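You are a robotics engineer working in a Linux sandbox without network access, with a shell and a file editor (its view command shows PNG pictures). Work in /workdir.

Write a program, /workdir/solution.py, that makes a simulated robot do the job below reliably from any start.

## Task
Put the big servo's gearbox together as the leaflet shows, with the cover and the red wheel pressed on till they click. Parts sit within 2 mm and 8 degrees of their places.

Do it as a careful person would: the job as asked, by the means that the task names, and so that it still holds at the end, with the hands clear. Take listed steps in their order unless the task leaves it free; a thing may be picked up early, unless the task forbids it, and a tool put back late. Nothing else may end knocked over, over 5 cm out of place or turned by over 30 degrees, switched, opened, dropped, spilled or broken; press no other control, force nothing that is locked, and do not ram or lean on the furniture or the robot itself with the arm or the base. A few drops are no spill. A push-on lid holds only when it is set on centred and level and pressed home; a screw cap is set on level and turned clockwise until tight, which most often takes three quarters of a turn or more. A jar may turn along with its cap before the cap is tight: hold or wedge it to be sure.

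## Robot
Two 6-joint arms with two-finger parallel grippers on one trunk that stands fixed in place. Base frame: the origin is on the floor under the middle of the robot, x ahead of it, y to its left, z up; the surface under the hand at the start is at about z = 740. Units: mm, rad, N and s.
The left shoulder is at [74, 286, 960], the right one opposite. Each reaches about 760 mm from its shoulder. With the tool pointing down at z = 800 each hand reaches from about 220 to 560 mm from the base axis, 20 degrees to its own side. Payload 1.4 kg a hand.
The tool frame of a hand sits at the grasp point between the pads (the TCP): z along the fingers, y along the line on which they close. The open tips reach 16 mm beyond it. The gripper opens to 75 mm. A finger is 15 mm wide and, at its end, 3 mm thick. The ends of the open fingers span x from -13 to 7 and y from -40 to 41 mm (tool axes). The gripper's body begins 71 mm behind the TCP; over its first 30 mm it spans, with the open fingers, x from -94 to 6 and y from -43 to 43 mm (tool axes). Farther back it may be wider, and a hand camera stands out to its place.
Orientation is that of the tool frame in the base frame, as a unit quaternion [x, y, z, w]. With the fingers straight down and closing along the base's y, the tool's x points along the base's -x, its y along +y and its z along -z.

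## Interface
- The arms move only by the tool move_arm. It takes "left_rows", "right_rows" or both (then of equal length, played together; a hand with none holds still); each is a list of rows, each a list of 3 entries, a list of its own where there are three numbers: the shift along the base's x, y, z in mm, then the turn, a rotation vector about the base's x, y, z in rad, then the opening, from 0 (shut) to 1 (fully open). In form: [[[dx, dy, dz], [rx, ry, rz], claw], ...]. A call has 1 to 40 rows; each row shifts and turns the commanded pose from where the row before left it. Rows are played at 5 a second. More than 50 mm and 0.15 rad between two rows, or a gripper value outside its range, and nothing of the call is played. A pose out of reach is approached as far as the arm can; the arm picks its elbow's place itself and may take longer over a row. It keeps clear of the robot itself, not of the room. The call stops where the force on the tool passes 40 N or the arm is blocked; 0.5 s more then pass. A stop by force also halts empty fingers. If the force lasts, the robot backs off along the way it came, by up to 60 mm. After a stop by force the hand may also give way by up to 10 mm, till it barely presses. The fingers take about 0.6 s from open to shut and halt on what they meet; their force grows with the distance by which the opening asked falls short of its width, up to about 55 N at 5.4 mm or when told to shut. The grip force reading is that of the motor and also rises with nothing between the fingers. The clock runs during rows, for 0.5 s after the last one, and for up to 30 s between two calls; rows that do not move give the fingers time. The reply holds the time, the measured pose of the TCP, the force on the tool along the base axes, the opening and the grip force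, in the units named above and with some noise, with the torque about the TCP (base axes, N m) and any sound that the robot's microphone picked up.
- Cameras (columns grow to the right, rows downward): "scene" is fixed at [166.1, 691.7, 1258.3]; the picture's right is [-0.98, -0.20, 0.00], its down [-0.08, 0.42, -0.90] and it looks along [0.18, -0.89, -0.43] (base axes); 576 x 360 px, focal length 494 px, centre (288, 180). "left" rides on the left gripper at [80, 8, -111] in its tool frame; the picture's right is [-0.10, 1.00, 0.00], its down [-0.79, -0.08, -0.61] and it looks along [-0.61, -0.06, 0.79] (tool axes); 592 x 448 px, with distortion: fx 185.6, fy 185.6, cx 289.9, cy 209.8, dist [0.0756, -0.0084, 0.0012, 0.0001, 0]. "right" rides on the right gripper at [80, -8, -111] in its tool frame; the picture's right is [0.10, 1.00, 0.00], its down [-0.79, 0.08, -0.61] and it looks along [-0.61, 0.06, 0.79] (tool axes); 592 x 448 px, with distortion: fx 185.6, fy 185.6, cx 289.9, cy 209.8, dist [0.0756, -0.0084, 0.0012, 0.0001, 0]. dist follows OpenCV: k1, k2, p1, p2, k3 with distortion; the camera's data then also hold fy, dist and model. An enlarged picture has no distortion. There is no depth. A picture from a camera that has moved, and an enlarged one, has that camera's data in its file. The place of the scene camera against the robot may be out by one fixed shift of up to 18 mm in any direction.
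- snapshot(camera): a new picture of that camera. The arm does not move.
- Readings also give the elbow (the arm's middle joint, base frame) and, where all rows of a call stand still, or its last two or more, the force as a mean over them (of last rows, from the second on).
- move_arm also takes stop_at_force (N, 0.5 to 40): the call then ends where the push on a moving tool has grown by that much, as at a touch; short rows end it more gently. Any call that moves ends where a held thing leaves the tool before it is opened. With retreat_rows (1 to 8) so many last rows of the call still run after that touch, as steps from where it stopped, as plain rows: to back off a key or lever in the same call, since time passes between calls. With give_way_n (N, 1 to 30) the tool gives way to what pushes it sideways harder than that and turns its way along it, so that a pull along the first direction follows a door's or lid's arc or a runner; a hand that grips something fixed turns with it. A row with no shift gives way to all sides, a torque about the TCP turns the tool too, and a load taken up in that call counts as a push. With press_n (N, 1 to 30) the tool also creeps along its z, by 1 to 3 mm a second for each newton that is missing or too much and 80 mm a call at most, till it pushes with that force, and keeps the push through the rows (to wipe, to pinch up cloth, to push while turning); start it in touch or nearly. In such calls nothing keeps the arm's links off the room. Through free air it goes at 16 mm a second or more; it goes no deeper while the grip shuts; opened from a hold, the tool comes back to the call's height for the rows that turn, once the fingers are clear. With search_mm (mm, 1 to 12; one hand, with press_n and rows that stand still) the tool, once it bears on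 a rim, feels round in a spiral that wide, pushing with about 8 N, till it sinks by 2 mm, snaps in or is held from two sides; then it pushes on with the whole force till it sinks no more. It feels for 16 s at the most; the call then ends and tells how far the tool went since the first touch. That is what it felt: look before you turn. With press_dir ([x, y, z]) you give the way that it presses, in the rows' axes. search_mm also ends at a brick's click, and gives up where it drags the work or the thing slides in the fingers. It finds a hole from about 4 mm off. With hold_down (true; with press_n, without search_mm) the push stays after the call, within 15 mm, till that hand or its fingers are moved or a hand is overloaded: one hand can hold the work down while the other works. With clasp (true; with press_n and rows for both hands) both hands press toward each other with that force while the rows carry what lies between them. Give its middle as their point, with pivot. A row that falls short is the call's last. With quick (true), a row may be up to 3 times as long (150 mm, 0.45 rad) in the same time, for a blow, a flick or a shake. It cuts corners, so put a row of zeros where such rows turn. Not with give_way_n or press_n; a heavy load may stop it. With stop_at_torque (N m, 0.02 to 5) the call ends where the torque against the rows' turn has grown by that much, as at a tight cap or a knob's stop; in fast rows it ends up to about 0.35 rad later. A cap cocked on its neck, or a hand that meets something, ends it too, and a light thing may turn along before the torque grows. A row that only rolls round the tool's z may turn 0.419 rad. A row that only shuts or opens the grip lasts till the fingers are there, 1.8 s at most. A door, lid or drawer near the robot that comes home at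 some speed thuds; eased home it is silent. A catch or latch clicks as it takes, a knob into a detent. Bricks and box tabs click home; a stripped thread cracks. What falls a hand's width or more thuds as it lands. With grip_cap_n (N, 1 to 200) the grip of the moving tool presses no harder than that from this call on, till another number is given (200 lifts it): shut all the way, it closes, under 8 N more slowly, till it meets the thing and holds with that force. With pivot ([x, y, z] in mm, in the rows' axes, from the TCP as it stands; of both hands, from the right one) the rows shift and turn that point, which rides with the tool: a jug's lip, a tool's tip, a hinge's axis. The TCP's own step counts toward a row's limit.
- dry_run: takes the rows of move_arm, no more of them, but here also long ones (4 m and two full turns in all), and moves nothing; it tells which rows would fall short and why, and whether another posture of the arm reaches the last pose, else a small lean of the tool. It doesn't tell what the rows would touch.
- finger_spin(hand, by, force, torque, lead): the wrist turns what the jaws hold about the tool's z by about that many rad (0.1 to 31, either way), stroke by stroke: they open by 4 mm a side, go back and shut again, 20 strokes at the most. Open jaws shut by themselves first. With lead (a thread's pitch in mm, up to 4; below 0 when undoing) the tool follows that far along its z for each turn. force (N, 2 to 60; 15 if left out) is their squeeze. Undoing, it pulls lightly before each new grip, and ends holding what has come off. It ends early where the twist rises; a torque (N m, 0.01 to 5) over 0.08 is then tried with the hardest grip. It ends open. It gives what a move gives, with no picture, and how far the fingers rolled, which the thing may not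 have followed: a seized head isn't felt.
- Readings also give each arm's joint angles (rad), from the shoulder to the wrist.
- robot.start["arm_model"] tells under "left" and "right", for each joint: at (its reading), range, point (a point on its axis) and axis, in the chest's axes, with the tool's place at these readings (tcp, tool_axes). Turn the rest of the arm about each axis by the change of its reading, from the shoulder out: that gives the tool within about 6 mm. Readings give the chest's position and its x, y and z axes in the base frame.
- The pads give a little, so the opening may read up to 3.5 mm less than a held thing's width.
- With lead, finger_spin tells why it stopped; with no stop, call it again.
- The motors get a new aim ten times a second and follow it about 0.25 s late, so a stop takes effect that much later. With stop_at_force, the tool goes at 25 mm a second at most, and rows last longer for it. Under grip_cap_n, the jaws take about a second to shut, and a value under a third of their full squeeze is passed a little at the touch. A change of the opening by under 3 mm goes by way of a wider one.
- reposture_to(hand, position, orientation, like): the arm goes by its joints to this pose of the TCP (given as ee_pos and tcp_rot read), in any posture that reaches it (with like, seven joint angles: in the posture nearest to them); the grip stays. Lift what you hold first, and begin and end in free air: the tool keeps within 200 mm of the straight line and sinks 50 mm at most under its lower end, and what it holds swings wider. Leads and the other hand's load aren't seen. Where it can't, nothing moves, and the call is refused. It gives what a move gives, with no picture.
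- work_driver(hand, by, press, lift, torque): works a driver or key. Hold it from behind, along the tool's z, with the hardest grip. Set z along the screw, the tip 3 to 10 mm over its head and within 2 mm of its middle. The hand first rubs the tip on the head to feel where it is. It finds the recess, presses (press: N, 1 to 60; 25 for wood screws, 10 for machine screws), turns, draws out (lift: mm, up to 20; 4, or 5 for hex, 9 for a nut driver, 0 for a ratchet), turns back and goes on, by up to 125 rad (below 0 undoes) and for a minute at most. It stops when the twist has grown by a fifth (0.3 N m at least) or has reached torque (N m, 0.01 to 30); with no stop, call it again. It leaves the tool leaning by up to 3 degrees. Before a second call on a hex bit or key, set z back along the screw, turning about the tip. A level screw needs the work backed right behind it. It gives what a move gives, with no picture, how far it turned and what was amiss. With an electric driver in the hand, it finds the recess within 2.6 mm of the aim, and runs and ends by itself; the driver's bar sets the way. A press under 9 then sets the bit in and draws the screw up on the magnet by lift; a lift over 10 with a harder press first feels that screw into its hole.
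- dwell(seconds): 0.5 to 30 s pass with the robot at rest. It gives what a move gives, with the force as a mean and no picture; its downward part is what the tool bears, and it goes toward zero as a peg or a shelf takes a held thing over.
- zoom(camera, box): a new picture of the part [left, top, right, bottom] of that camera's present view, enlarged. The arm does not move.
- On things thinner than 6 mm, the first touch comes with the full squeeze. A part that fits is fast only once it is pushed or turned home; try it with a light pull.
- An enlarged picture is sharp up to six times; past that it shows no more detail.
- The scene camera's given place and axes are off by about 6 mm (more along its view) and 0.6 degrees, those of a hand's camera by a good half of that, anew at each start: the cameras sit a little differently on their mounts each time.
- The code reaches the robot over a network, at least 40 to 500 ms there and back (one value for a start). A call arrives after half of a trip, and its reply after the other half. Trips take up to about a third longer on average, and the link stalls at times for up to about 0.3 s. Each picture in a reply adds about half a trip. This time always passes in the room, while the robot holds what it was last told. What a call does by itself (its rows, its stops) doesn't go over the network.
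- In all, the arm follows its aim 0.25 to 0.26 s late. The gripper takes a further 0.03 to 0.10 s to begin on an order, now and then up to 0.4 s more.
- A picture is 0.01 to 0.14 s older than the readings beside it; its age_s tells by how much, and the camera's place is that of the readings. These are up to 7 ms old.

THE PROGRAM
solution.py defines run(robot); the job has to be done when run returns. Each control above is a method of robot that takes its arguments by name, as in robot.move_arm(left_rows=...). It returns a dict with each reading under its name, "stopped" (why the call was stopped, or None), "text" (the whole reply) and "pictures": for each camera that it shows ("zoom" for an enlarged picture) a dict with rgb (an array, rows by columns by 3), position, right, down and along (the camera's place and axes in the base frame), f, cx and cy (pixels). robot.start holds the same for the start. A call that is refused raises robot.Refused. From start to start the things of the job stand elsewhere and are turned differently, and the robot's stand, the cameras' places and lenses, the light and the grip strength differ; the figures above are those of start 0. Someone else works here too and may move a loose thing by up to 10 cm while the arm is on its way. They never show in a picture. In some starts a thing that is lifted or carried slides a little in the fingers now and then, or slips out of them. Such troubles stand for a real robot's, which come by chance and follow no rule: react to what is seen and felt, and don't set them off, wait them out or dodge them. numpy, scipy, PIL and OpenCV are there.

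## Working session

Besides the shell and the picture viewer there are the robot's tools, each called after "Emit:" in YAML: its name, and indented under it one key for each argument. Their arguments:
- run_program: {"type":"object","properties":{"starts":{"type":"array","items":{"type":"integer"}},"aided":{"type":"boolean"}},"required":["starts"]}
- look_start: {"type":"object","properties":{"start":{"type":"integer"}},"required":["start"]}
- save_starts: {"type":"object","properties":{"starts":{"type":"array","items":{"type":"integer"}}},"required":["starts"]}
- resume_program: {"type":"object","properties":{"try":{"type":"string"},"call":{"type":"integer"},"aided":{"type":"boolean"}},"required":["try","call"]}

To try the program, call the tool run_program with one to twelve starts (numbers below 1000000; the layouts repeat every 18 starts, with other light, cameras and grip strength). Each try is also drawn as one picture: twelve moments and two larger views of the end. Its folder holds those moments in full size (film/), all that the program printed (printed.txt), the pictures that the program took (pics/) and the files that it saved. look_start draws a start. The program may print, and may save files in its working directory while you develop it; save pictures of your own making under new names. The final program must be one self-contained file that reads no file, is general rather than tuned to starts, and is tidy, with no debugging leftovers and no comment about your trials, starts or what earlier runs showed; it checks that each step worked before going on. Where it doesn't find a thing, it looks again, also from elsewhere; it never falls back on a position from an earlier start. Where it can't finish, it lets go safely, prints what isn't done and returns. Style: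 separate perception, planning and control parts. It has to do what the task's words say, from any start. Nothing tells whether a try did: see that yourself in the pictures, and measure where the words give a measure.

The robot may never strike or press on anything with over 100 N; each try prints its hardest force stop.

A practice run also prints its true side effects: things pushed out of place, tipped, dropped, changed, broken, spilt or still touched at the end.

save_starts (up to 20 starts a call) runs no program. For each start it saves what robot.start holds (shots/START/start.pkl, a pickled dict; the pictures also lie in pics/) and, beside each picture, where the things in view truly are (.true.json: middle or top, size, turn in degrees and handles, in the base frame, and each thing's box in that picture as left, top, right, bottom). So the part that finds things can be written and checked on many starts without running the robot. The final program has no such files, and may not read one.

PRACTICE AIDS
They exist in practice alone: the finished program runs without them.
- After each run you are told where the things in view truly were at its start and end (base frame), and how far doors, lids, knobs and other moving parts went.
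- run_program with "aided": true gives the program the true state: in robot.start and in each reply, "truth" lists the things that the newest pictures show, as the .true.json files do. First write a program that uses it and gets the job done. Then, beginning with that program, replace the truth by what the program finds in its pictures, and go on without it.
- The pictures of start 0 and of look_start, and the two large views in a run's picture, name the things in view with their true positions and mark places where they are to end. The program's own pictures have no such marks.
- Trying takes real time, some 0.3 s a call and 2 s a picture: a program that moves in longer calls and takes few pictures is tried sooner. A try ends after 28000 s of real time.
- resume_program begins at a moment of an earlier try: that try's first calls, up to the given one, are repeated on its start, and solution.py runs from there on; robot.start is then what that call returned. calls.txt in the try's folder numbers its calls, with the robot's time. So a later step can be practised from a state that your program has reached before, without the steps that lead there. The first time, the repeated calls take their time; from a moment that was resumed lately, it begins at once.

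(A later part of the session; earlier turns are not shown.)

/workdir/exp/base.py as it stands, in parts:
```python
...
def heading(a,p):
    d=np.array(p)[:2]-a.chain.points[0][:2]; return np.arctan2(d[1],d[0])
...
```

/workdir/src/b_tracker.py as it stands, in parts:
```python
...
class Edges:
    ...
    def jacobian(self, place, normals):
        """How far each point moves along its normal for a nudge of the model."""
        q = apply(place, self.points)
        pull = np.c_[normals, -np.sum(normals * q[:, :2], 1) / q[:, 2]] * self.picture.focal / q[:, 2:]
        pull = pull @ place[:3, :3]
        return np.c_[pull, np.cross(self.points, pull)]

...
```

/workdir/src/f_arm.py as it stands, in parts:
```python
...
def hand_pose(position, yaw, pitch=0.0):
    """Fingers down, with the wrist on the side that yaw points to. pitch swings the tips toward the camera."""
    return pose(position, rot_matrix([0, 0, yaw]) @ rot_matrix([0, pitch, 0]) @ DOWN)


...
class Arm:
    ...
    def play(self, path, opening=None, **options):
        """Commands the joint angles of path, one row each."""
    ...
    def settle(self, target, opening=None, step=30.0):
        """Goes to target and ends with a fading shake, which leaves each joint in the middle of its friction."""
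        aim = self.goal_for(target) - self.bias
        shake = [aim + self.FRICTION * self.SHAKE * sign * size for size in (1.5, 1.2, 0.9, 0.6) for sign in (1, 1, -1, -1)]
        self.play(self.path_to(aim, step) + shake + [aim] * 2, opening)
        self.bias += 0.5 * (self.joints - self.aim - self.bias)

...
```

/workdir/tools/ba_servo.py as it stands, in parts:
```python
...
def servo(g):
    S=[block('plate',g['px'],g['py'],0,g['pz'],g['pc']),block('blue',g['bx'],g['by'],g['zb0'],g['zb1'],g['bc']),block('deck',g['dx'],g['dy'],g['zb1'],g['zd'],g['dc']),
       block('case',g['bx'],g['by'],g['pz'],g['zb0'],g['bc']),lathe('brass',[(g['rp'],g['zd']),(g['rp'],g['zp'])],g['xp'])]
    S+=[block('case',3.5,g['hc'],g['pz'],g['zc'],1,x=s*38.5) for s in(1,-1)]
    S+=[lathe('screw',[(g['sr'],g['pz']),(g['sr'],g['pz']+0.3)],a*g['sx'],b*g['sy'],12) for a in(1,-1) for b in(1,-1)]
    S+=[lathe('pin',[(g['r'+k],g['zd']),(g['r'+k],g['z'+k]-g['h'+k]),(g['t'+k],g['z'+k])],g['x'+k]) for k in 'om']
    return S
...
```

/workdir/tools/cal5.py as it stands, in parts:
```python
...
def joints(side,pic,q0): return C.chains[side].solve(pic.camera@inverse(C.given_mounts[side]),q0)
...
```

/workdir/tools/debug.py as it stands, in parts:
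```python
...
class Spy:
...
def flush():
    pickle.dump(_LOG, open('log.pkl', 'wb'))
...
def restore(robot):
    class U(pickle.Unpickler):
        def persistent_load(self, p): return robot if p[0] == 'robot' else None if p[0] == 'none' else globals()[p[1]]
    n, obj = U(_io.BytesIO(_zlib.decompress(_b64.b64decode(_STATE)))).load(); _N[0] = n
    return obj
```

```bash
cd /workdir && cat exp/base.py exp/e2.py tools/debug.py tools/build.sh
```

```text
def st(a,tag):
    print(tag,f"#{_N[0]} t {a.reply['time']:.0f}",a.tool[:3,3],'e',(a.joints-a.aim)*1e3,'F',a.force,'w',a.width,a.reply[a.side+'_grasp_force'])
def heading(a,p):
    d=np.array(p)[:2]-a.chain.points[0][:2]; return np.arctan2(d[1],d[0])
def setup(robot,guess):
    C=Calibration(robot.start); E=Eyes(robot,C); A={s:Arm(robot,s,C) for s in SIDES}
    for s,sg in(('left',1),('right',-1)):
        p=[260,400*sg,980]; A[s].go(hand_pose(p,heading(A[s],p)))
    for s,sg in(('left',1),('right',-1)):
        a=A[s]; S=guess if C.servo is None else C.servo
        for k,(dy,h,pitch) in enumerate([(0,130,0),(1.0,110,0),(-1.0,100,0),(0,100,-0.35)]):
            p=S[:3,3]+[0,0,h]; a.go(hand_pose(p,heading(a,p)+dy,pitch),rest=3); st(a,'look')
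            if k==0: E.learn_mount(a)
            v=E.close(a,corners_of(SERVO,S),25 if k==0 else 10); E.learn_servo(v,[S],slack=25 if k==0 else 12); S=C.servo
        print(C.errors[s]*([1e3]*6+[1]*3+[1e3]*3),S[:3,3],yaw_of(S))
        p=[260,400*sg,980]; a.go(hand_pose(p,heading(a,p)))
    return C,E,A
def pick(E,a,M,P,yaw,tipz,opening):
    for k,h in enumerate((45,14)):
        T=hand_pose(P[:3,3]+[0,0,tipz+16+h],yaw)@pose([-PAD_MIDDLE,0,0]); a.settle(T,opening); st(a,'hover'); print(dg(T,a.tool))
        v=E.close(a,corners_of(M,P),20 if k==0 else 8); f=v.fit(M,v.along_sight(P,(0,-4,4)),(),(4,4,4,.02,.02,.1),20 if k==0 else 5); P=v.camera@f.place; print('part',P[:3,3],np.degrees(tilt_of(P)))
        P=upright(P[:3,3],yaw_of(P))
    T=hand_pose(P[:3,3]+[0,0,tipz+16],yaw)@pose([-PAD_MIDDLE,0,0])
    for i in range(5):
        e=a.goal_for(T)-a.joints
        aim=a.aim+e*(1 if i==0 else 0.9); a.play(a.path_to(aim,6)+[aim]*2); st(a,'down'); print(dg(T,a.tool))
        if abs(offset(T,a.tool)[2])<0.8: break
    v=E.close(a,corners_of(M,P),12); f=v.fit(M,v.along_sight(P,(0,)),(),(2,2,2,.02,.02,.1),4); P=v.camera@f.place
    print('before',dg(DOWNP,inverse(a.tool)@P))
    a.grip(0,7,grip_cap_n=25); st(a,'shut'); H=inverse(a.tool)@P
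    v=E.close(a,corners_of(M,P),12); f=v.fit(M,v.along_sight(P,(0,)),(),(2,2,2,.02,.02,.1),4); H=inverse(v.tool)@v.camera@f.place; print('held',dg(DOWNP,H))
    a.go(pose([0,0,110])@T,step=15,rest=3); st(a,'up'); P=a.tool@H
    v=E.close(a,corners_of(M,P),12); f=v.fit(M,v.along_sight(P,(0,)),(),(2,2,2,.02,.02,.1),4); H=inverse(v.tool)@v.camera@f.place; print('held',dg(DOWNP,H))
    return H
DOWNP=pose(rotation=DOWN)
BODY=np.array([[x,y,z] for x in(-35,35) for y in(-19,19) for z in(24,50)])
def both(E,a,M,H,S=None,inst=()):
    C=E.calibration; S=C.servo if S is None else S
    v=E.close(a,np.vstack([corners_of(M,a.tool@H),apply(S,BODY)]),4)
    f=v.fit(SERVO,[S],[(M,a.tool@H)]+[(m,S@p) for m,p in inst],(3,3,3,.02,.02,.02),6); S=v.camera@f.place
    f=v.fit(M,[v.tool@H],[(SERVO,S)]+[(m,S@p) for m,p in inst],(2,2,2,.02,.02,.1),2,0.72); H=inverse(v.tool)@v.camera@f.place
    return S,H
VERBOSE=0
BAND=np.array([0.006,0.030,0.018,0.014,0.014,0.013])
USE=[0,1,3]
def frame(a,p):
    _,J=a.chain.jacobian(a.joints+a.calibration.zeros(a.side),p)
    tan=unit(J[:3,0]); rad=np.cross(tan,[0,0,1]); rad*=np.sign(rad@(p-a.chain.points[0])); R=np.array([rad,tan,[0,0,1]]); return R,R@J[:3]
def nudge(a,p,target,tol,preload=0.012,contact=False):
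    R,J=frame(a,p); e=R@(target-p); u=a.aim+a.bias-a.joints
    d=np.linalg.solve(J[:,USE],e); lever=np.linalg.norm(J[:,USE],axis=0)
    if contact: d[2]=e[0]/J[0,3]
    new=np.zeros(6)
    for j,dj,l,t in zip(USE,d,lever,(tol[1],tol[2],tol[0])):
        if abs(dj*l)<t*0.7: new[j]=np.clip(u[j],-0.6*BAND[j],0.6*BAND[j]); continue
        s=np.sign(dj); new[j]=s*min(max(s*u[j],0.8*BAND[j])+abs(dj)*0.85,BAND[j]*1.3+(preload if contact else max(preload,abs(dj))))
    aim=a.joints-a.bias+new; a.play([(a.aim+aim)/2,aim,aim])
def run(robot):
    robot=Spy(robot)
    try:
        C,E,A,S,H=restore(robot); a=A['right']; a.grip(0,3,grip_cap_n=200); T=a.tool; H=pose([-1.56,0,2.35])@H
        def look(tag):
            nonlocal S,H
            S0=S; S,H=both(E,a,NYLON,H,S); top=S@pose([MIDDLE_PIN,0,63]); p=(a.tool@H)[:3,3]; R,_=frame(a,p); e=R@(p-top[:3,3])
            print(tag,f'#{_N[0]} off',e,'hidden',R@(apply(S0,[9,0,63])-top[:3,3]),'tilt',dg(top,a.tool@H)[3:5],'u',(a.aim+a.bias-a.joints)*1e3,'F',a.force[2],'held',dg(DOWNP,H)[:5]); return top,p,e
        for k in range(3):
            if k: a.settle(T)
            for i in range(7):
                top,p,e=look('air')
                if abs(e[0])<0.8 and abs(e[1])<0.5 and e[2]<3.2: break
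                nudge(a,p,apply(top,[0,0,2.0]),(0.6,0.4,1.0))
            for i in range(8):
                nudge(a,p,apply(top,[0,0,-3.0]),(0.4,0.4,1.0),contact=e[2]<0.5); top,p,e=look('land')
                if e[2]<-2: break
            if e[2]<-2:
                for i in range(3):
                    nudge(a,p,apply(top,[0,0,-12.5]),(0.8,0.8,1.0)); top,p,e=look('sink')
            if k<2:
                for i in range(3): nudge(a,(a.tool@H)[:3,3],apply(top,[0,0,(0,8,12)[i]]),(1,1,1))
        a.grip(24); st(a,'open'); P=S@pose([MIDDLE_PIN,0,DECK],(inverse(S)@a.tool@H)[:3,:3])
        for h in (0,35,60):
            if h: a.go(pose([0,0,h])@T,step=10,rest=3)
            S,H=both(E,a,NYLON,inverse(a.tool)@P,S); print('seated',dg(S,a.tool@H))
        checkpoint((C,E,A))
    finally: flush()


# ---- development only ----
import pickle, time as _time
np.set_printoptions(precision=2, suppress=True, linewidth=200)
_LOG = []
_match = match
_N = [0]
VERBOSE = 1
def match(picture, model, guesses, others, spread, slack, enough=0.85):
    t = _time.process_time()
    fit = _match(picture, model, guesses, others, spread, slack, enough)
    _LOG.append(dict(kind='match', call=getattr(picture, 'call', 0), model=model.name, guesses=guesses, others=[(s.material, s.points, p) for s, p in others], spread=spread, slack=slack,
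                     place=fit.place, share=fit.share, count=fit.count, weight=fit.weight))
    if VERBOSE or fit.share < 0.7: print(f"   fit#{getattr(picture, 'call', 0)} {model.name} share {fit.share:.2f} n {fit.count} moved", offset(guesses[0], fit.place) * [1, 1, 1, 57.3, 57.3, 57.3], f"{_time.process_time() - t:.1f}s")
    return fit
_pinit = Picture.__init__
def _pinit2(self, data):
    _pinit(self, data); self.call = _N[0]
Picture.__init__ = _pinit2
class Spy:
    def __init__(self, robot, first=0):
        self.robot = robot; self.start = robot.start; self.Refused = robot.Refused; _N[0] = first; self.truth = {}
        for t in robot.start.get('truth', []): self.truth[t['name']] = t
    def __getattr__(self, name):
        def call(**kw):
            r = getattr(self.robot, name)(**kw); _N[0] += 1
            for t in r.get('truth', []) or []: self.truth[t['name']] = t
            _LOG.append(dict(kind=name, call=_N[0], kw=kw, reply={k: v for k, v in r.items() if k != 'pictures'}))
            if r.get('stopped'): print(f"   #{_N[0]} stopped:", r['stopped'])
            for line in r['text'].splitlines():
                if any(w in line.lower() for w in ('sound', 'heard', 'click', 'thud')): print(f"   #{_N[0]} text:", line)
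            return r
        return call
def flush():
    pickle.dump(_LOG, open('log.pkl', 'wb'))
def dg(a, b):
    return offset(a, b) * [1, 1, 1, 57.3, 57.3, 57.3]
import io as _io, base64 as _b64, zlib as _zlib
class _P(pickle.Pickler):
    def persistent_id(self, o):
        if isinstance(o, Spy): return ('robot', '')
        if isinstance(o, (type, Model)) or type(o).__name__ in ('Part', 'function'):
            for k, v in globals().items():
                if v is o and k[0] != '_' and getattr(o, '__module__', __name__) == __name__: return ('global', k)
        if isinstance(o, np.ndarray) and o.size > 100000: return ('none', '')
def checkpoint(obj):
    with open(f'state_{_N[0]}.pkl', 'wb') as f: _P(f).dump((_N[0], obj))
    print('checkpoint', _N[0])
def restore(robot):
    class U(pickle.Unpickler):
        def persistent_load(self, p): return robot if p[0] == 'robot' else None if p[0] == 'none' else globals()[p[1]]
    n, obj = U(_io.BytesIO(_zlib.decompress(_b64.b64decode(_STATE)))).load(); _N[0] = n
    return obj
#!/bin/bash
# build.sh exp1.py [exp2.py ...] [state.pkl] -> development build;  build.sh final -> final build
cd /workdir
if [ "$1" = final ]; then cat src/[a-y]_*.py > solution.py; else
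cat src/[a-y]_*.py tools/debug.py > solution.py
for f in "$@"; do case $f in *.py) cat $f >> solution.py;; *.pkl) python3 -c "import zlib,base64;print('_STATE=',base64.b64encode(zlib.compress(open('$f','rb').read())))" >> solution.py;; esac; done
fi
python3 -c "import ast;ast.parse(open('solution.py').read())" && wc -l solution.py
```

```bash
cd /workdir && cat tools/dev.py tools/ov.py tools/show.py tools/truths.py; python3 tools/truths.py; ls runs; ls runs/014_start0; tail -5 runs/014_start0/calls.txt; cat runs/014_start0/printed.txt | tail -70
```

```text
import glob,json,pickle,sys
for _f in sorted(glob.glob('/workdir/src/[a-y]_*.py')): exec(compile(open(_f).read(),_f,'exec'))
np.set_printoptions(precision=2,suppress=True,linewidth=220)
def loadpic(f):
    d=json.load(open(f[:-4]+'.json')); d['rgb']=cv2.imread(f)[:,:,::-1]; return Picture(d)
def draw(pic,items,s=2,crop=None):
    im=cv2.resize((255*(pic.rgb/255)**0.8).astype(np.uint8)[:,:,::-1],None,fx=s,fy=s,interpolation=cv2.INTER_CUBIC); U=[]
    for k,(S,T,O) in enumerate(items):
        E=Edges(pic,S,T,O); uv=E.seen(T)[0]; U.append(uv)
        for u in uv: cv2.circle(im,tuple(((u+.5)*s-.5).round().astype(int)),1,[(0,255,0),(255,0,255),(0,255,255)][k%3],-1)
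    if crop:
        c=(np.vstack(U).mean(0)*s).astype(int); im=np.pad(im,((crop,crop),(crop,crop),(0,0)))[c[1]:c[1]+2*crop,c[0]:c[0]+2*crop]
    return im
def tile(ims,cols,out='/workdir/view/a.png'):
    h=max(i.shape[0] for i in ims); w=max(i.shape[1] for i in ims)
    ims=[np.pad(i,((0,h-i.shape[0]),(0,w-i.shape[1]),(0,0))) for i in ims]; ims+=[ims[0]*0]*(-len(ims)%cols)
    cv2.imwrite(out,np.vstack([np.hstack(ims[i:i+cols]) for i in range(0,len(ims),cols)]))
def dpoints(E,S,S2,eye):
    dP=np.zeros((len(E),3))
    for o in np.unique(E.owner):
        m=E.owner==o; A,B=S[o],S2[o]
        if isinstance(A,Cog):
            a=A.outline(eye,1)[0]; b=B.outline(eye,1)[0]; k=np.linalg.norm(E.points[m][:,None]-a,axis=2).argmin(1); dP[m]=(b-a)[k]; continue
        if np.allclose(A.points,B.points): continue
        a=A.points[A.ends[:,0]]; b=A.points[A.ends[:,1]]; P=E.points[m][:,None]
        t=np.clip(((P-a)*(b-a)).sum(2)/((b-a)**2).sum(1),0,1); e=np.linalg.norm(a+t[...,None]*(b-a)-P,axis=2).argmin(1); t=t[np.arange(len(e)),e][:,None]
        D=B.points-A.points; dP[m]=D[A.ends[e,0]]*(1-t)+D[A.ends[e,1]]*t
    return dP
def bundle(make,G,free,views,its=8,reach=lambda i:3,sg=1.0,spread=(30,30,30,.1,.1,.1)):
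    """views: dicts with pic, T, group (shared pose), arg, others, anchor"""
    G0=dict(G); groups=sorted({v['group'] for v in views}); n=len(free)
    for it in range(its):
        H=np.zeros((n+6*len(groups),)*2); b=np.zeros(len(H)); H[:n,:n]=np.eye(n)/sg**2; b[:n]=np.array([G0[k]-G[k] for k in free])/sg**2*0.1; st=[]; cache={}
        for gi,g in enumerate(groups):
            v=[v for v in views if v['group']==g][0]; W=np.diag(1/np.square(v.get('spread',spread))); sl=slice(n+6*gi,n+6*gi+6); H[sl,sl]+=W; b[sl]+=W@offset(v['T'],v.setdefault('anchor',v['T']))
        for v in views:
            a=v.get('arg'); 
            if a not in cache: cache[a]=(make(G,a),[make({**G,k:G[k]+0.01},a) for k in free])
            S,Sd=cache[a]; T=v['T']; E=Edges(v['pic'],S,T,v.get('others',()),v.get('spacing',1.0)); L=reach(it); tg,nn,s=E.search(T,L)
            r=((tg-E.seen(T)[0])*nn).sum(1); Jp=E.jacobian(T,nn); J=np.zeros((len(E),len(H))); gi=groups.index(v['group']); J[:,n+6*gi:n+6*gi+6]=Jp
            for j in range(n): J[:,j]=(Jp[:,:3]*dpoints(E,S,Sd[j],inverse(T)[:3,3])).sum(1)/0.01
            sc=max(L/3,0.7); w=(s>2)/(1+(r/sc)**2)**2/sc**2*0.25; H+=J.T@(J*w[:,None]); b+=J.T@(w*r); st.append((np.median(np.abs(r[s>2])),np.mean((s>2)&(np.abs(r)<1.2))))
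        d=np.linalg.solve(H,b)
        for k,x in zip(free,d): G[k]=float(G[k]+x)
        for v in views: gi=groups.index(v['group']); v['T']=nudged(v['T'],d[n+6*gi:n+6*gi+6])
    print({k:round(x,2) for k,x in G.items()}); print(np.array(st).T); return G
class Run:
    def __init__(s,d):
        s.d=glob.glob(f'/workdir/runs/{d}*')[0]; s.L=pickle.load(open(s.d+'/log.pkl','rb'))
        f=sorted([x for x in glob.glob(s.d+'/pics/*.png') if not x.split('/')[-1].startswith('000_')],key=lambda x:int(x.split('/')[-1].split('_')[0]))
        calls=[e['call'] for e in s.L if e['kind'] in('zoom','snapshot')]
        s.files=dict(zip(calls,f[-len(calls):])); s.M=[e for e in s.L if e['kind']=='match']
    def pic(s,call): return loadpic(s.files[call])
    def replay(s,e): return s.pic(e['call']),[(solid_of(m,p),T) for m,p,T in e['others']]
    def overlay(s,call,sc=1.5,crop=None):
        items=[]
        for e in s.M:
            if e['call']==call and e['model']!='fingers': items.append((model_of(e['model']).solids,e['place'],s.replay(e)[1]))
        im=draw(s.pic(call),items,sc,crop if items else None); cv2.putText(im,str(call),(4,16),0,0.6,(0,255,255),1); return im
_SC={}
def solid_of(m,p):
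    k=(m,p.tobytes())
    if k not in _SC: _SC[k]=Solid(m,p)
    return _SC[k]
def model_of(name):
    return [m for m in globals().values() if isinstance(m,Model) and m.name==name][0]
exec(open('/workdir/tools/dev.py').read())
R=Run(sys.argv[1]); cols=int(sys.argv[2]); sc=float(sys.argv[3])
calls=[int(c) for c in sys.argv[4:]] or list(R.files)
tile([R.overlay(c,sc) for c in calls],cols)
import sys,glob
exec(open('/workdir/tools/dev.py').read())
d=sys.argv[1]; cols=int(sys.argv[2]); sc=float(sys.argv[3]); ims=[]
for n in sys.argv[4:]:
    for f in sorted(glob.glob(f'/workdir/runs/{d}*/pics/{n}*.png')):
        im=cv2.resize(cv2.imread(f),None,fx=sc,fy=sc,interpolation=cv2.INTER_AREA if sc<1 else cv2.INTER_CUBIC); cv2.putText(im,f.split('/')[-1][:-4],(4,14),0,0.5,(0,255,255),1); ims.append(im)
tile(ims,cols)
import pickle,json,glob,numpy as np
for s in range(18):
    d=pickle.load(open(f'shots/{s}/start.pkl','rb'))
    T={}
    for f in glob.glob(f'shots/{s}/pics/*.true.json'):
        for t in json.load(open(f))['things']: T[t['name']]=t
    print(s,'L',d['left_ee_pos'],'R',d['right_ee_pos'],'scene',d['pictures']['scene']['position'],d['pictures']['scene']['f'],d['pictures']['left']['f'],d['pictures']['left']['rgb'].shape)
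    print('   ',*[f"{n}:{T[n]['centre']} {T[n]['yaw']} t{T[n]['tilt']};" for n in ['nylon gear','output gear','gear cover','servo wheel','leaflet'] if n in T], [n for n in T if n not in ['nylon gear','output gear','gear cover','servo wheel','leaflet','new propeller','spinner nut','cracked propeller']])
0 L [269.2, 49.0, 1010.7] R [336.2, -204.3, 979.4] scene [ 166.1  691.7 1258.3] 494.5 185.6 (448, 592, 3)
    nylon gear:[366.0, -244.0, 746.0] -35.0 t0; output gear:[247.0, 86.0, 753.0] -68.0 t0; gear cover:[244.0, -28.0, 751.0] 28.0 t0; servo wheel:[459.0, -116.0, 745.0] -132.0 t0; leaflet:[659.0, -6.0, 873.0] -103.0 t0; []
1 L [297.8, 146.8, 979.6] R [266.2, -67.9, 1016.0] scene [-140.2 1071.  1217.3] 494.5 185.6 (448, 592, 3)
    nylon gear:[364.0, 137.0, 746.0] -130.0 t0; output gear:[253.0, 131.0, 753.0] -154.0 t0; gear cover:[343.0, -61.0, 751.0] 88.0 t0; servo wheel:[475.0, -87.0, 745.0] 116.0 t0; leaflet:[654.0, 98.0, 873.0] -87.0 t0; []
2 L [265.1, 70.5, 1005.4] R [302.8, -133.7, 979.9] scene [ 147.1  687.6 1167. ] 494.5 185.6 (448, 592, 3)
    nylon gear:[449.0, -1.0, 746.0] -82.0 t0; output gear:[427.0, -132.0, 753.0] 44.0 t0; gear cover:[286.0, -46.0, 751.0] -3.0 t0; servo wheel:[277.0, 43.0, 745.0] -145.0 t0; leaflet:[608.0, -29.0, 873.0] -97.0 t0; []
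3 L [301.9, 140.9, 1019.3] R [264.6, -64.1, 979.6] scene [  28.8 -631.6 1202.8] 494.5 185.6 (448, 592, 3)
    nylon gear:[463.0, 45.0, 746.0] -131.0 t0; output gear:[487.0, 230.0, 753.0] 122.0 t0; gear cover:[284.0, -7.0, 751.0] 2.0 t0; servo wheel:[249.0, -81.0, 745.0] 23.0 t0; leaflet:[650.0, 46.0, 873.0] -85.0 t0; []
4 L [315.2, 102.3, 979.8] R [301.6, -137.2, 979.3] scene [ -18.4 -705.5 1233.5] 494.5 185.6 (448, 592, 3)
    nylon gear:[336.0, 87.0, 746.0] -97.0 t0; output gear:[251.0, -38.0, 753.0] 142.0 t0; gear cover:[392.0, -179.0, 751.0] 117.0 t0; servo wheel:[475.0, -68.0, 745.0] -54.0 t0; leaflet:[660.0, 8.0, 873.0] -91.0 t0; []
5 L [257.0, 84.2, 1001.7] R [294.8, -153.2, 979.1] scene [  11.8 -729.6 1114. ] 494.5 185.6 (448, 592, 3)
    nylon gear:[227.0, 57.0, 746.0] 66.0 t0; output gear:[337.0, 84.0, 753.0] -85.0 t0; gear cover:[234.0, -36.0, 751.0] -83.0 t0; servo wheel:[305.0, -82.0, 745.0] 106.0 t0; leaflet:[610.0, -19.0, 873.0] -89.0 t0; []
6 L [299.8, 145.1, 1004.3] R [316.4, -105.3, 979.3] scene [-116.4 1006.4 1270.9] 494.5 185.6 (448, 592, 3)
    nylon gear:[561.0, 45.0, 746.0] 130.0 t0; output gear:[359.0, -26.0, 753.0] -62.0 t0; gear cover:[384.0, 76.0, 751.0] 34.0 t0; servo wheel:[523.0, -55.0, 745.0] 70.0 t0; []
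7 L [271.8, 32.4, 981.6] R [284.5, -272.6, 1022.5] scene [ 145.2  630.1 1185.3] 494.5 185.6 (448, 592, 3)
    nylon gear:[260.0, -214.0, 746.0] 84.0 t0; output gear:[300.0, -70.0, 753.0] 146.0 t0; gear cover:[384.0, 38.0, 751.0] -71.0 t0; servo wheel:[308.0, -148.0, 745.0] 162.0 t0; leaflet:[602.0, -86.0, 873.0] -104.0 t0; []
8 L [290.2, 164.9, 1009.2] R [309.2, -120.2, 979.7] scene [ -56.2  666.6 1097.1] 494.5 185.6 (448, 592, 3)
    nylon gear:[483.0, 53.0, 746.0] -99.0 t0; output gear:[278.0, 78.0, 753.0] 64.0 t0; gear cover:[362.0, -149.0, 751.0] 40.0 t0; servo wheel:[329.0, 165.0, 745.0] 60.0 t0; leaflet:[641.0, -2.0, 873.0] -84.0 t0; []
9 L [353.3, 276.2, 979.0] R [315.6, -102.5, 979.8] scene [   8.9  800.6 1049.4] 494.5 185.6 (448, 592, 3)
    nylon gear:[437.0, -53.0, 746.0] 140.0 t0; output gear:[398.0, 255.0, 753.0] 56.0 t0; gear cover:[276.0, -56.0, 751.0] 13.0 t0; servo wheel:[359.0, 139.0, 745.0] 8.0 t0; leaflet:[702.0, 42.0, 873.0] -101.0 t0; []
10 L [328.2, 223.5, 977.9] R [266.1, -44.3, 979.7] scene [ 129.1 -627.  1089.9] 494.5 185.6 (448, 592, 3)
    nylon gear:[410.0, 149.0, 746.0] -168.0 t0; output gear:[359.0, 121.0, 753.0] 119.0 t0; gear cover:[517.0, 9.0, 751.0] -118.0 t0; servo wheel:[367.0, -54.0, 745.0] -90.0 t0; []
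11 L [272.5, -4.6, 982.0] R [324.0, -318.1, 979.0] scene [  72.2  585.2 1072.9] 494.5 185.6 (448, 592, 3)
    nylon gear:[301.0, 34.0, 746.0] 161.0 t0; output gear:[365.0, -131.0, 753.0] 135.0 t0; gear cover:[399.0, -275.0, 751.0] 89.0 t0; servo wheel:[324.0, -272.0, 745.0] 118.0 t0; leaflet:[673.0, -121.0, 873.0] -92.0 t0; []
12 L [262.6, 70.6, 979.7] R [251.4, -474.0, 1015.2] scene [  82.9  639.8 1209.9] 494.5 185.6 (448, 592, 3)
    nylon gear:[418.0, -94.0, 746.0] -107.0 t0; output gear:[497.0, -119.0, 753.0] 36.0 t0; gear cover:[517.0, 16.0, 751.0] -72.0 t0; servo wheel:[319.0, 40.0, 745.0] 172.0 t0; leaflet:[680.0, 37.0, 873.0] -89.0 t0; ['scrap tray', 'plywood rib']
13 L [268.7, 50.5, 980.9] R [351.5, -272.0, 979.6] scene [ 121.  -801.3 1185.5] 494.5 185.6 (448, 592, 3)
    nylon gear:[312.0, -20.0, 746.0] -38.0 t0; output gear:[510.0, -96.0, 753.0] -163.0 t0; gear cover:[320.0, -167.0, 751.0] 76.0 t0; servo wheel:[432.0, -252.0, 745.0] 0.0 t0; leaflet:[665.0, -82.0, 873.0] -92.0 t0; []
14 L [269.9, -13.4, 982.0] R [288.6, -268.8, 978.3] scene [ 314.5  691.2 1132.5] 494.5 185.6 (448, 592, 3)
    nylon gear:[417.0, -235.0, 746.0] 67.0 t0; output gear:[392.0, -162.0, 753.0] 38.0 t0; gear cover:[253.0, -147.0, 751.0] -76.0 t0; servo wheel:[283.0, -59.0, 745.0] 134.0 t0; leaflet:[634.0, -520.0, 873.0] -90.0 t0; []
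15 L [310.5, 118.3, 980.0] R [324.6, -223.0, 1010.5] scene [ 106.8 -774.6 1098.9] 494.5 185.6 (448, 592, 3)
    nylon gear:[485.0, -117.0, 746.0] 80.0 t0; output gear:[317.0, 15.0, 753.0] 39.0 t0; gear cover:[353.0, -211.0, 751.0] 102.0 t0; servo wheel:[346.0, 140.0, 745.0] 170.0 t0; leaflet:[661.0, -61.0, 873.0] -78.0 t0; []
16 L [319.1, 236.4, 1001.8] R [260.4, -77.6, 978.6] scene [  38.1  748.7 1218.1] 494.5 185.6 (448, 592, 3)
    nylon gear:[366.0, 12.0, 746.0] -93.0 t0; output gear:[310.0, 209.0, 753.0] 90.0 t0; gear cover:[277.0, -41.0, 751.0] 111.0 t0; servo wheel:[432.0, 42.0, 745.0] -154.0 t0; leaflet:[640.0, 107.0, 873.0] -88.0 t0; []
17 L [312.0, 120.4, 979.6] R [306.3, -125.1, 979.2] scene [ 219.4  700.4 1239.7] 494.5 185.6 (448, 592, 3)
    nylon gear:[452.0, -144.0, 746.0] -71.0 t0; output gear:[412.0, 13.0, 753.0] 61.0 t0; gear cover:[424.0, 156.0, 751.0] 20.0 t0; servo wheel:[347.0, 79.0, 745.0] 65.0 t0; leaflet:[721.0, 11.0, 873.0] -92.0 t0; []
002_start0
003_start0
004_start0
005_start0
006_start0
006_start1
007_start0
007_start1
008_start0
009_start0
010_start0
011_start0
012_start0
013_start0
014_start0
calls.txt
film
film.png
log.pkl
pics
printed.txt
solution.py
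state_121.pkl
117 227.5 s zoom
118 232.2 s move_arm
119 232.6 s zoom
120 235.8 s move_arm
121 236.3 s zoom
air #40 off [ 1.5  -1.21  9.87] hidden [-0.78  0.1   0.26] tilt [-0.74  0.55] u [ 0.51  5.38 -0.97  3.54 -1.51 -0.35] F 0.01 held [  5.43  -0.17 -23.34  -0.8    0.53]
air #42 off [ 2.06 -0.78  7.5 ] hidden [ 0.34 -0.64  0.93] tilt [-0.76  0.65] u [ 4.75 34.44 -2.81 -8.16  0.13 -0.1 ] F 0.2 held [  5.51  -0.17 -23.46  -0.84   0.58]
air #44 off [ 2.34 -0.48  2.74] hidden [-0.05 -0.05  0.11] tilt [-0.69  0.84] u [ 5.73 34.47  0.77 -1.35  0.44  0.34] F 1.3 held [  5.56  -0.16 -23.56  -0.83   0.6 ]
air #46 off [ 2.15 -0.17  2.51] hidden [ 0.82 -0.08 -0.43] tilt [-0.57  0.89] u [ 6.09 37.63 -1.62 15.16  0.62  0.  ] F 0.5 held [  5.52  -0.14 -23.52  -0.74   0.63]
air #48 off [1.66 0.04 2.23] hidden [-0.08  0.07  0.31] tilt [-0.44  0.97] u [ 2.74 37.39  0.55 19.9  -1.1   0.23] F 1.1 held [  5.54  -0.14 -23.51  -0.66   0.63]
air #50 off [-1.91  0.24  2.5 ] hidden [ 0.06  0.12 -0.77] tilt [-0.28  1.75] u [ 2.73 18.06  2.01  8.15  0.3  -0.59] F -0.2 held [  5.59  -0.15 -23.58  -0.77   0.6 ]
air #52 off [-1.88  0.37  2.5 ] hidden [-0.88  0.25  0.39] tilt [-0.31  1.74] u [  2.71  18.07  -1.07 -12.8   -0.71  -0.5 ] F 0.1 held [  5.57  -0.16 -23.58  -0.79   0.56]
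land #55 off [3.25 0.41 1.46] hidden [0.07 1.84 0.43] tilt [-0.68  0.63] u [-4.38 37.04 -7.85 -9.4  -1.01  0.43] F 1.2 held [  5.55  -0.15 -23.54  -0.75   0.58]
land #57 off [3.24 0.41 0.06] hidden [0.81 0.21 0.13] tilt [-0.52  0.69] u [-4.8  42.25  0.99 14.41  0.61  0.37] F 2.6 held [  5.51  -0.12 -23.47  -0.59   0.6 ]
land #59 off [3.09 0.33 0.12] hidden [ 0.74 -0.15  0.09] tilt [-0.47  0.75] u [-5.87 48.55  0.38 21.73 -0.32 -0.87] F 3.2 held [  5.45  -0.14 -23.4   -0.59   0.63]
land #61 off [ 2.57  0.28 -0.04] hidden [0.46 0.17 0.08] tilt [-0.38  0.92] u [-5.8  51.54 -1.87 28.11  0.42  0.25] F 2.9 held [  5.55  -0.13 -23.57  -0.57   0.68]
land #63 off [ 2.28  0.19 -0.07] hidden [-0.06 -0.26  0.01] tilt [-0.38  0.99] u [-3.92 50.51  0.66 28.71  0.24  0.46] F 4.9 held [  5.57  -0.12 -23.61  -0.59   0.66]
land #65 off [ 2.1   0.16 -0.03] hidden [-0.17  0.04 -0.21] tilt [-0.31  1.1 ] u [-3.33 49.77  2.9  27.34  0.39  0.48] F 3.5 held [  5.55  -0.13 -23.56  -0.57   0.74]
land #67 off [1.88 0.12 0.08] hidden [0.13 0.12 0.08] tilt [-0.31  1.15] u [-2.95 50.74 -0.1  29.4   0.02  0.17] F 3.3 held [  5.48  -0.12 -23.45  -0.59   0.71]
land #69 off [1.77 0.11 0.02] hidden [-0.06 -0.02 -0.04] tilt [-0.19  1.06] u [-2.91 50.53  0.88 29.02  0.05 -0.1 ] F 3.4 held [  5.53  -0.11 -23.51  -0.45   0.63]
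air #74 off [ 1.3  -0.12 10.8 ] hidden [-1.96 -0.79 -0.83] tilt [-0.41  0.26] u [ -0.57   6.71 -10.28   5.62  -1.45  -2.21] F -0.4 held [  5.56  -0.08 -23.54  -0.29   0.59]
air #76 off [ 4.29 -0.14  9.77] hidden [0.04 0.14 0.83] tilt [-0.8  -0.38] u [-0.1  38.73 -0.82 -2.62  0.25  0.11] F 1.6 held [  5.47  -0.09 -23.39  -0.41   0.5 ]
air #78 off [ 1.55 -0.11  1.26] hidden [ 0.88 -0.03 -0.25] tilt [-0.35  0.78] u [-0.1  35.8  -1.01 14.01  0.29 -0.01] F 1.0 held [  5.58  -0.08 -23.59  -0.4    0.61]
air #80 off [-1.4  -0.13  1.54] hidden [ 0.05  0.02 -0.46] tilt [-0.09  1.56] u [ 0.07 19.   -0.69  8.49  0.3   0.57] F -0.3 held [  5.57  -0.08 -23.57  -0.44   0.73]
air #82 off [-0.76 -0.13  1.45] hidden [-0.81 -0.26  0.13] tilt [-0.19  1.32] u [-0.91 18.05 -0.71 -8.14 -0.89 -0.97] F 0.5 held [  5.45  -0.11 -23.39  -0.44   0.64]
land #84 off [ 3.57 -0.12  0.51] hidden [-0.02 -0.05  0.38] tilt [-0.43  0.39] u [-0.93 30.83  0.77 -2.35  0.17  0.01] F 0.4 held [  5.5   -0.09 -23.48  -0.33   0.68]
land #86 off [ 3.34 -0.09  0.03] hidden [ 1.13 -0.12 -0.15] tilt [-0.43  0.51] u [-1.44 38.58 -1.61 14.9  -0.34  0.53] F 3.0 held [  5.52  -0.08 -23.5   -0.36   0.68]
land #88 off [ 1.95 -0.12  0.07] hidden [-0.1   0.6   0.39] tilt [-0.22  0.64] u [ 0.31 42.25  3.41 18.53  0.64  0.2 ] F 1.9 held [  5.52  -0.09 -23.48  -0.23   0.58]
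land #90 off [ 1.81 -0.11  0.12] hidden [ 0.37 -0.32  0.13] tilt [-0.21  0.79] u [-0.54 48.19  0.35 23.24 -0.27  0.05] F 3.0 held [  5.45  -0.07 -23.39  -0.26   0.68]
land #92 off [ 1.74 -0.12  0.11] hidden [ 0.58  0.23 -0.44] tilt [-0.22  0.9 ] u [ 0.2  51.36  0.87 25.28  0.65  0.14] F 4.5 held [  5.48  -0.1  -23.45  -0.33   0.68]
land #94 off [ 1.73 -0.05 -0.04] hidden [-0.12 -0.21 -0.01] tilt [-0.14  0.94] u [-0.33 50.54  0.7  29.67  0.04 -0.24] F 3.2 held [  5.58  -0.07 -23.56  -0.25   0.69]
land #96 off [ 1.63 -0.03 -0.07] hidden [-0.13 -0.41 -0.11] tilt [-0.14  0.88] u [-1.28 50.88  0.6  29.66  0.06 -0.22] F 5.3 held [  5.56  -0.05 -23.57  -0.25   0.64]
land #98 off [ 1.5 -0.   0. ] hidden [0.03 0.11 0.03] tilt [-0.12  0.99] u [-1.12 50.99 -0.2  29.98  0.02  0.16] F 5.0 held [  5.53  -0.06 -23.5   -0.26   0.7 ]
air #103 off [ 1.68 -0.03  9.85] hidden [-1.5  0.8 -0.7] tilt [-0.21  0.27] u [-0.07  5.03 -8.56  4.3  -0.83  0.91] F -1.1 held [  5.51  -0.05 -23.47  -0.14   0.61]
air #105 off [ 3.09 -0.03  9.14] hidden [-0.31 -0.59  1.17] tilt [-0.35  0.  ] u [-1.54 37.04 -1.03 -5.39 -0.29 -0.61] F 0.4 held [  5.54  -0.05 -23.5   -0.16   0.57]
air #107 off [ 0.57 -0.04  2.51] hidden [ 0.57 -0.04 -0.34] tilt [-0.03  0.91] u [-1.69 36.49 -0.43 10.51  0.04  0.22] F 0.1 held [  5.52  -0.08 -23.47  -0.2    0.6 ]
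land #109 off [-0.99 -0.1  -5.71] hidden [-0.44  0.62 -0.17] tilt [0.27 1.85] u [ 0.17 27.78  1.18 -9.68  0.52 -0.12] F -0.2 held [  5.54  -0.07 -23.52  -0.23   0.7 ]
sink #111 off [ -0.62  -0.12 -10.16] hidden [-0.12 -0.18  0.26] tilt [0.28 1.93] u [ -0.22  30.34  -0.32 -13.56  -0.02   0.06] F 0.6 held [  5.56  -0.07 -23.52  -0.23   0.66]
sink #113 off [ -0.63  -0.15 -10.45] hidden [-0.05  0.05  0.03] tilt [0.32 1.97] u [ -0.02  33.86   0.33 -17.91   0.01  -0.01] F 0.8 held [  5.55  -0.07 -23.52  -0.21   0.69]
sink #115 off [ -0.63  -0.16 -10.56] hidden [0.18 0.13 0.06] tilt [0.35 1.96] u [  0.3   38.03  -1.43 -21.22  -0.     0.33] F 2.2 held [  5.52  -0.06 -23.49  -0.19   0.68]
open #116 t 227 [375.98 -28.19 816.7 ] e [  0.48 -32.99   1.07  26.55  -8.95   0.4 ] F [0.03 0.19 0.2 ] w 23.7 0.0
seated [  8.62   0.24  52.12   0.14   0.19 -57.77]
seated [  8.66   0.22  52.5    0.14   0.16 -57.76]
seated [  8.7    0.18  52.54   0.11   0.15 -57.76]
checkpoint 121
```

View /workdir/start0/pics/000_scene.png

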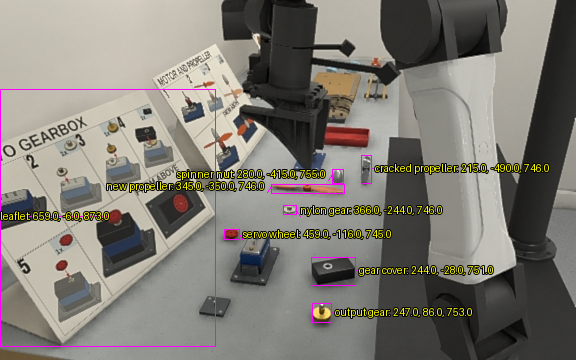

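View /workdir/start0/pics/000_right.png

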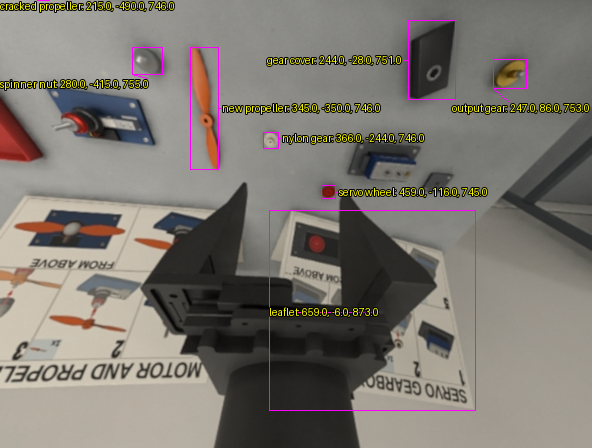

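```bash
cd /workdir && cat > exp/e3.py <<'EOF'
VERBOSE=0
def run(robot):
    robot=Spy(robot)
    try:
        C,E,A=restore(robot); a=A['right']; np.set_printoptions(precision=1)
        T=hand_pose(C.servo[:3,3]+[0,0,105],heading(a,C.servo[:3,3])); a.settle(T); base=a.aim.copy()
        print('J',a.chain.jacobian(a.joints)[1][:3], a.joints, a.bias*1e3)
        I=np.eye(6)
        for j,step,n in ((3,4,8),(2,4,8),(1,8,7),(4,4,7),(5,4,7)):
            q0=a.joints.copy(); out=[]
            for s in [1]*n+[-1]*(2*n)+[1]*n:
                a.play([a.aim+I[j]*s*step*1e-3]); out.append(((a.aim-base)[j]*1e3,(a.joints-q0)[j]*1e3))
            out=np.array(out); print('ramp',j,'u0',(base-q0)[j]*1e3,'\n',out[:,0],'\n',out[:,1],'\n other',(a.joints-q0)*1e3)
            a.settle(T); base=a.aim.copy()
        rng=np.random.default_rng(0)
        for name,back,prof in (('A',[20,85,36,-36,36,36],[.5,1,1,1,.66,.33,0,0]),('B',[25,95,50,-50,45,45],[.5,1,1,1,.8,.6,.4,.2,0,0]),('C',[25,95,-50,50,45,45],[.5,1,1,.5,0,0])):
            for i in range(7):
                aim=base+rng.normal(0,0.003,6)
                a.play([aim-np.array(back)*1e-3*s for s in prof]); print(name,'u',(a.aim-a.joints)*1e3)
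        for j in (3,2):
            for rows in (1,2):
                a.settle(T); base=a.aim.copy(); out=[]
                for amp in (12,15,18,21,24,27,30,-12,-15,-18,-21,-24,-27,-30):
                    q0=a.joints.copy(); aim=base.copy(); aim[j]=q0[j]-a.bias[j]
                    a.play([aim+I[j]*amp*1e-3]*rows+[aim]); out.append((a.joints-q0)[j]*1e3)
                print('pulse',j,rows,np.array(out))
    finally: flush()
EOF
tools/build.sh exp/base.py exp/e3.py runs/014_start0/state_121.pkl
```

```text
876 solution.py
```

Emit:
resume_program:
  try: "014_start0"
  call: 121
  aided: true

```text
start 0: the program ran to its end; ended at 583 s after 235 calls; force stops 0; side effects: none; picture: runs/015_start0/film.png
truly, at the start (base frame, mm): nylon gear middle [366.0, -244.0, 746.0], turned -35.0 degrees; output gear middle [247.0, 86.0, 753.0], turned -68.0 degrees; gear cover middle [244.0, -28.0, 751.0], turned 28.0 degrees; servo wheel middle [459.0, -116.0, 745.0], turned -132.0 degrees; new propeller middle [345.0, -350.0, 746.0], turned 0.0 degrees; spinner nut middle [280.0, -415.0, 755.0], turned -90.0 degrees; cracked propeller middle [215.0, -490.0, 746.0], turned -90.0 degrees; leaflet middle [659.0, -6.0, 873.0], turned -103.0 degrees
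truly, at the end (base frame, mm): nylon gear middle [385.0, -21.0, 798.0], turned -5.0 degrees; output gear middle [247.0, 86.0, 753.0], turned -68.0 degrees; gear cover middle [244.0, -28.0, 751.0], turned 28.0 degrees; servo wheel middle [459.0, -116.0, 745.0], turned -132.0 degrees; leaflet middle [659.0, -6.0, 873.0], turned -103.0 degrees; new propeller middle [345.0, -350.0, 746.0], turned 0.0 degrees; spinner nut middle [280.0, -415.0, 755.0], turned -90.0 degrees
3 -18.5 -18.4 -29.7 -29.6 -29.5 -29.  -29.1 -28.8 -25.6 -25.5 -20.1] 
 other [ -0.7  -1.3 -20.1   3.5   0.5  -0.7]
ramp 1 u0 -0.08883060476949645 
 [  8.  16.  24.  32.  40.  48.  56.  48.  40.  32.  24.  16.   8.   0.  -8. -16. -24. -32. -40. -48. -56. -48. -40. -32. -24. -16.  -8.   0.] 
 [  0.1   0.7   1.3   1.4  11.5  20.7  22.2  22.5  22.1  21.7  21.3  20.7  20.2  20.3  19.6  19.   10.3  -2.7  -3.7 -14.7 -15.5 -27.1 -26.8 -26.5 -26.3 -26.1 -26.5 -25.7] 
 other [  1.3 -25.7  -3.8   3.7   0.4   0.7]
ramp 4 u0 -0.5059981548971582 
 [  4.   8.  12.  16.  20.  24.  28.  24.  20.  16.  12.   8.   4.   0.  -4.  -8. -12. -16. -20. -24. -28. -24. -20. -16. -12.  -8.  -4.   0.] 
 [  0.1   1.5   1.6   4.3   9.1  10.9  13.9  14.1  14.   14.   11.9  11.8  12.3  10.4   8.4   6.8   4.2   0.3  -6.6 -10.4 -14.3 -14.4 -14.4 -14.3 -12.  -12.  -12.  -10.3] 
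 other [ -1.9  -1.1 -16.1   9.3 -10.3   0.1]
ramp 5 u0 3.095606892421311 
 [  4.   8.  12.  16.  20.  24.  28.  24.  20.  16.  12.   8.   4.  -0.  -4.  -8. -12. -16. -20. -24. -28. -24. -20. -16. -12.  -8.  -4.  -0.] 
 [ -0.6   0.7   2.4   3.    7.   10.5  16.1  17.2  15.7  16.1  16.6  16.6  14.5  14.4  12.4   9.9   9.8   5.8   0.4  -4.7  -9.  -10.  -10.   -9.2  -9.2  -8.7  -8.8  -9. ] 
 other [ 2.8 -1.3 -2.5 -1.3  1.4 -9. ]
A u [  6.2  27.2   8.5 -11.4  11.5  15.1]
A u [  8.5  21.7   4.5 -17.    9.7  12.6]
A u [ 7.5 26.9  8.7 -9.4 15.1 17. ]
A u [ 7.5 32.5 -1.  -6.9 13.  17.2]
A u [  2.7  18.8  13.4 -12.5  10.4  12.9]
A u [ 2.6 27.1  7.4 -8.6 13.3 12.1]
A u [  6.7  23.8  10.5 -10.5  14.1  16.1]
B u [  5.7  26.7  10.6 -10.9  13.5  17.7]
B u [  6.4  24.7  10.9 -10.8  14.2  12.9]
B u [  2.5  24.8  14.5 -11.5   8.3   9.5]
B u [ 4.9 31.2  2.3 -6.3 13.1 12.4]
B u [ 6.6 27.6  5.7 -8.5 12.8 11.4]
B u [  6.9  21.4  20.7 -15.3  14.1  12.3]
B u [ 0.2 29.3 -0.5 -3.8  8.5 12.9]
C u [  4.6  27.5 -25.7  17.8  14.5  14.6]
C u [  4.6  29.1 -29.6  16.6   8.5  16. ]
C u [  4.7  22.7 -24.8  11.1   9.3  10.6]
C u [  3.6  23.3 -17.4  12.3   9.7  15. ]
C u [  7.8  28.3 -23.5  13.    9.8  14.6]
C u [  4.3  31.3 -24.9  15.6  11.   14.2]
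C u [  6.6  31.2 -31.6  22.3  13.5  14.1]
pulse 3 1 [-0.3  0.4  1.4 -1.4  4.3  3.6  5.8 -0.2  0.1  0.5 -0.5 -0.2 -1.2 -3.4]
pulse 3 2 [  0.1  -0.1   0.6   9.5   9.6  16.4  12.1   0.3   0.2  -3.1  -3.2  -2.6  -4.1 -13.1]
pulse 2 1 [ -0.3   0.1  -1.1   0.1  -0.3   0.2  -0.   -1.7  -0.9  -8.6  -8.6  -5.1  -7.  -13.7]
pulse 2 2 [  0.   -0.8  -0.3   0.2   0.1  -0.9   2.    0.2  -2.9  -6.8 -15.9  -9.4  -2.1 -15.8]
```

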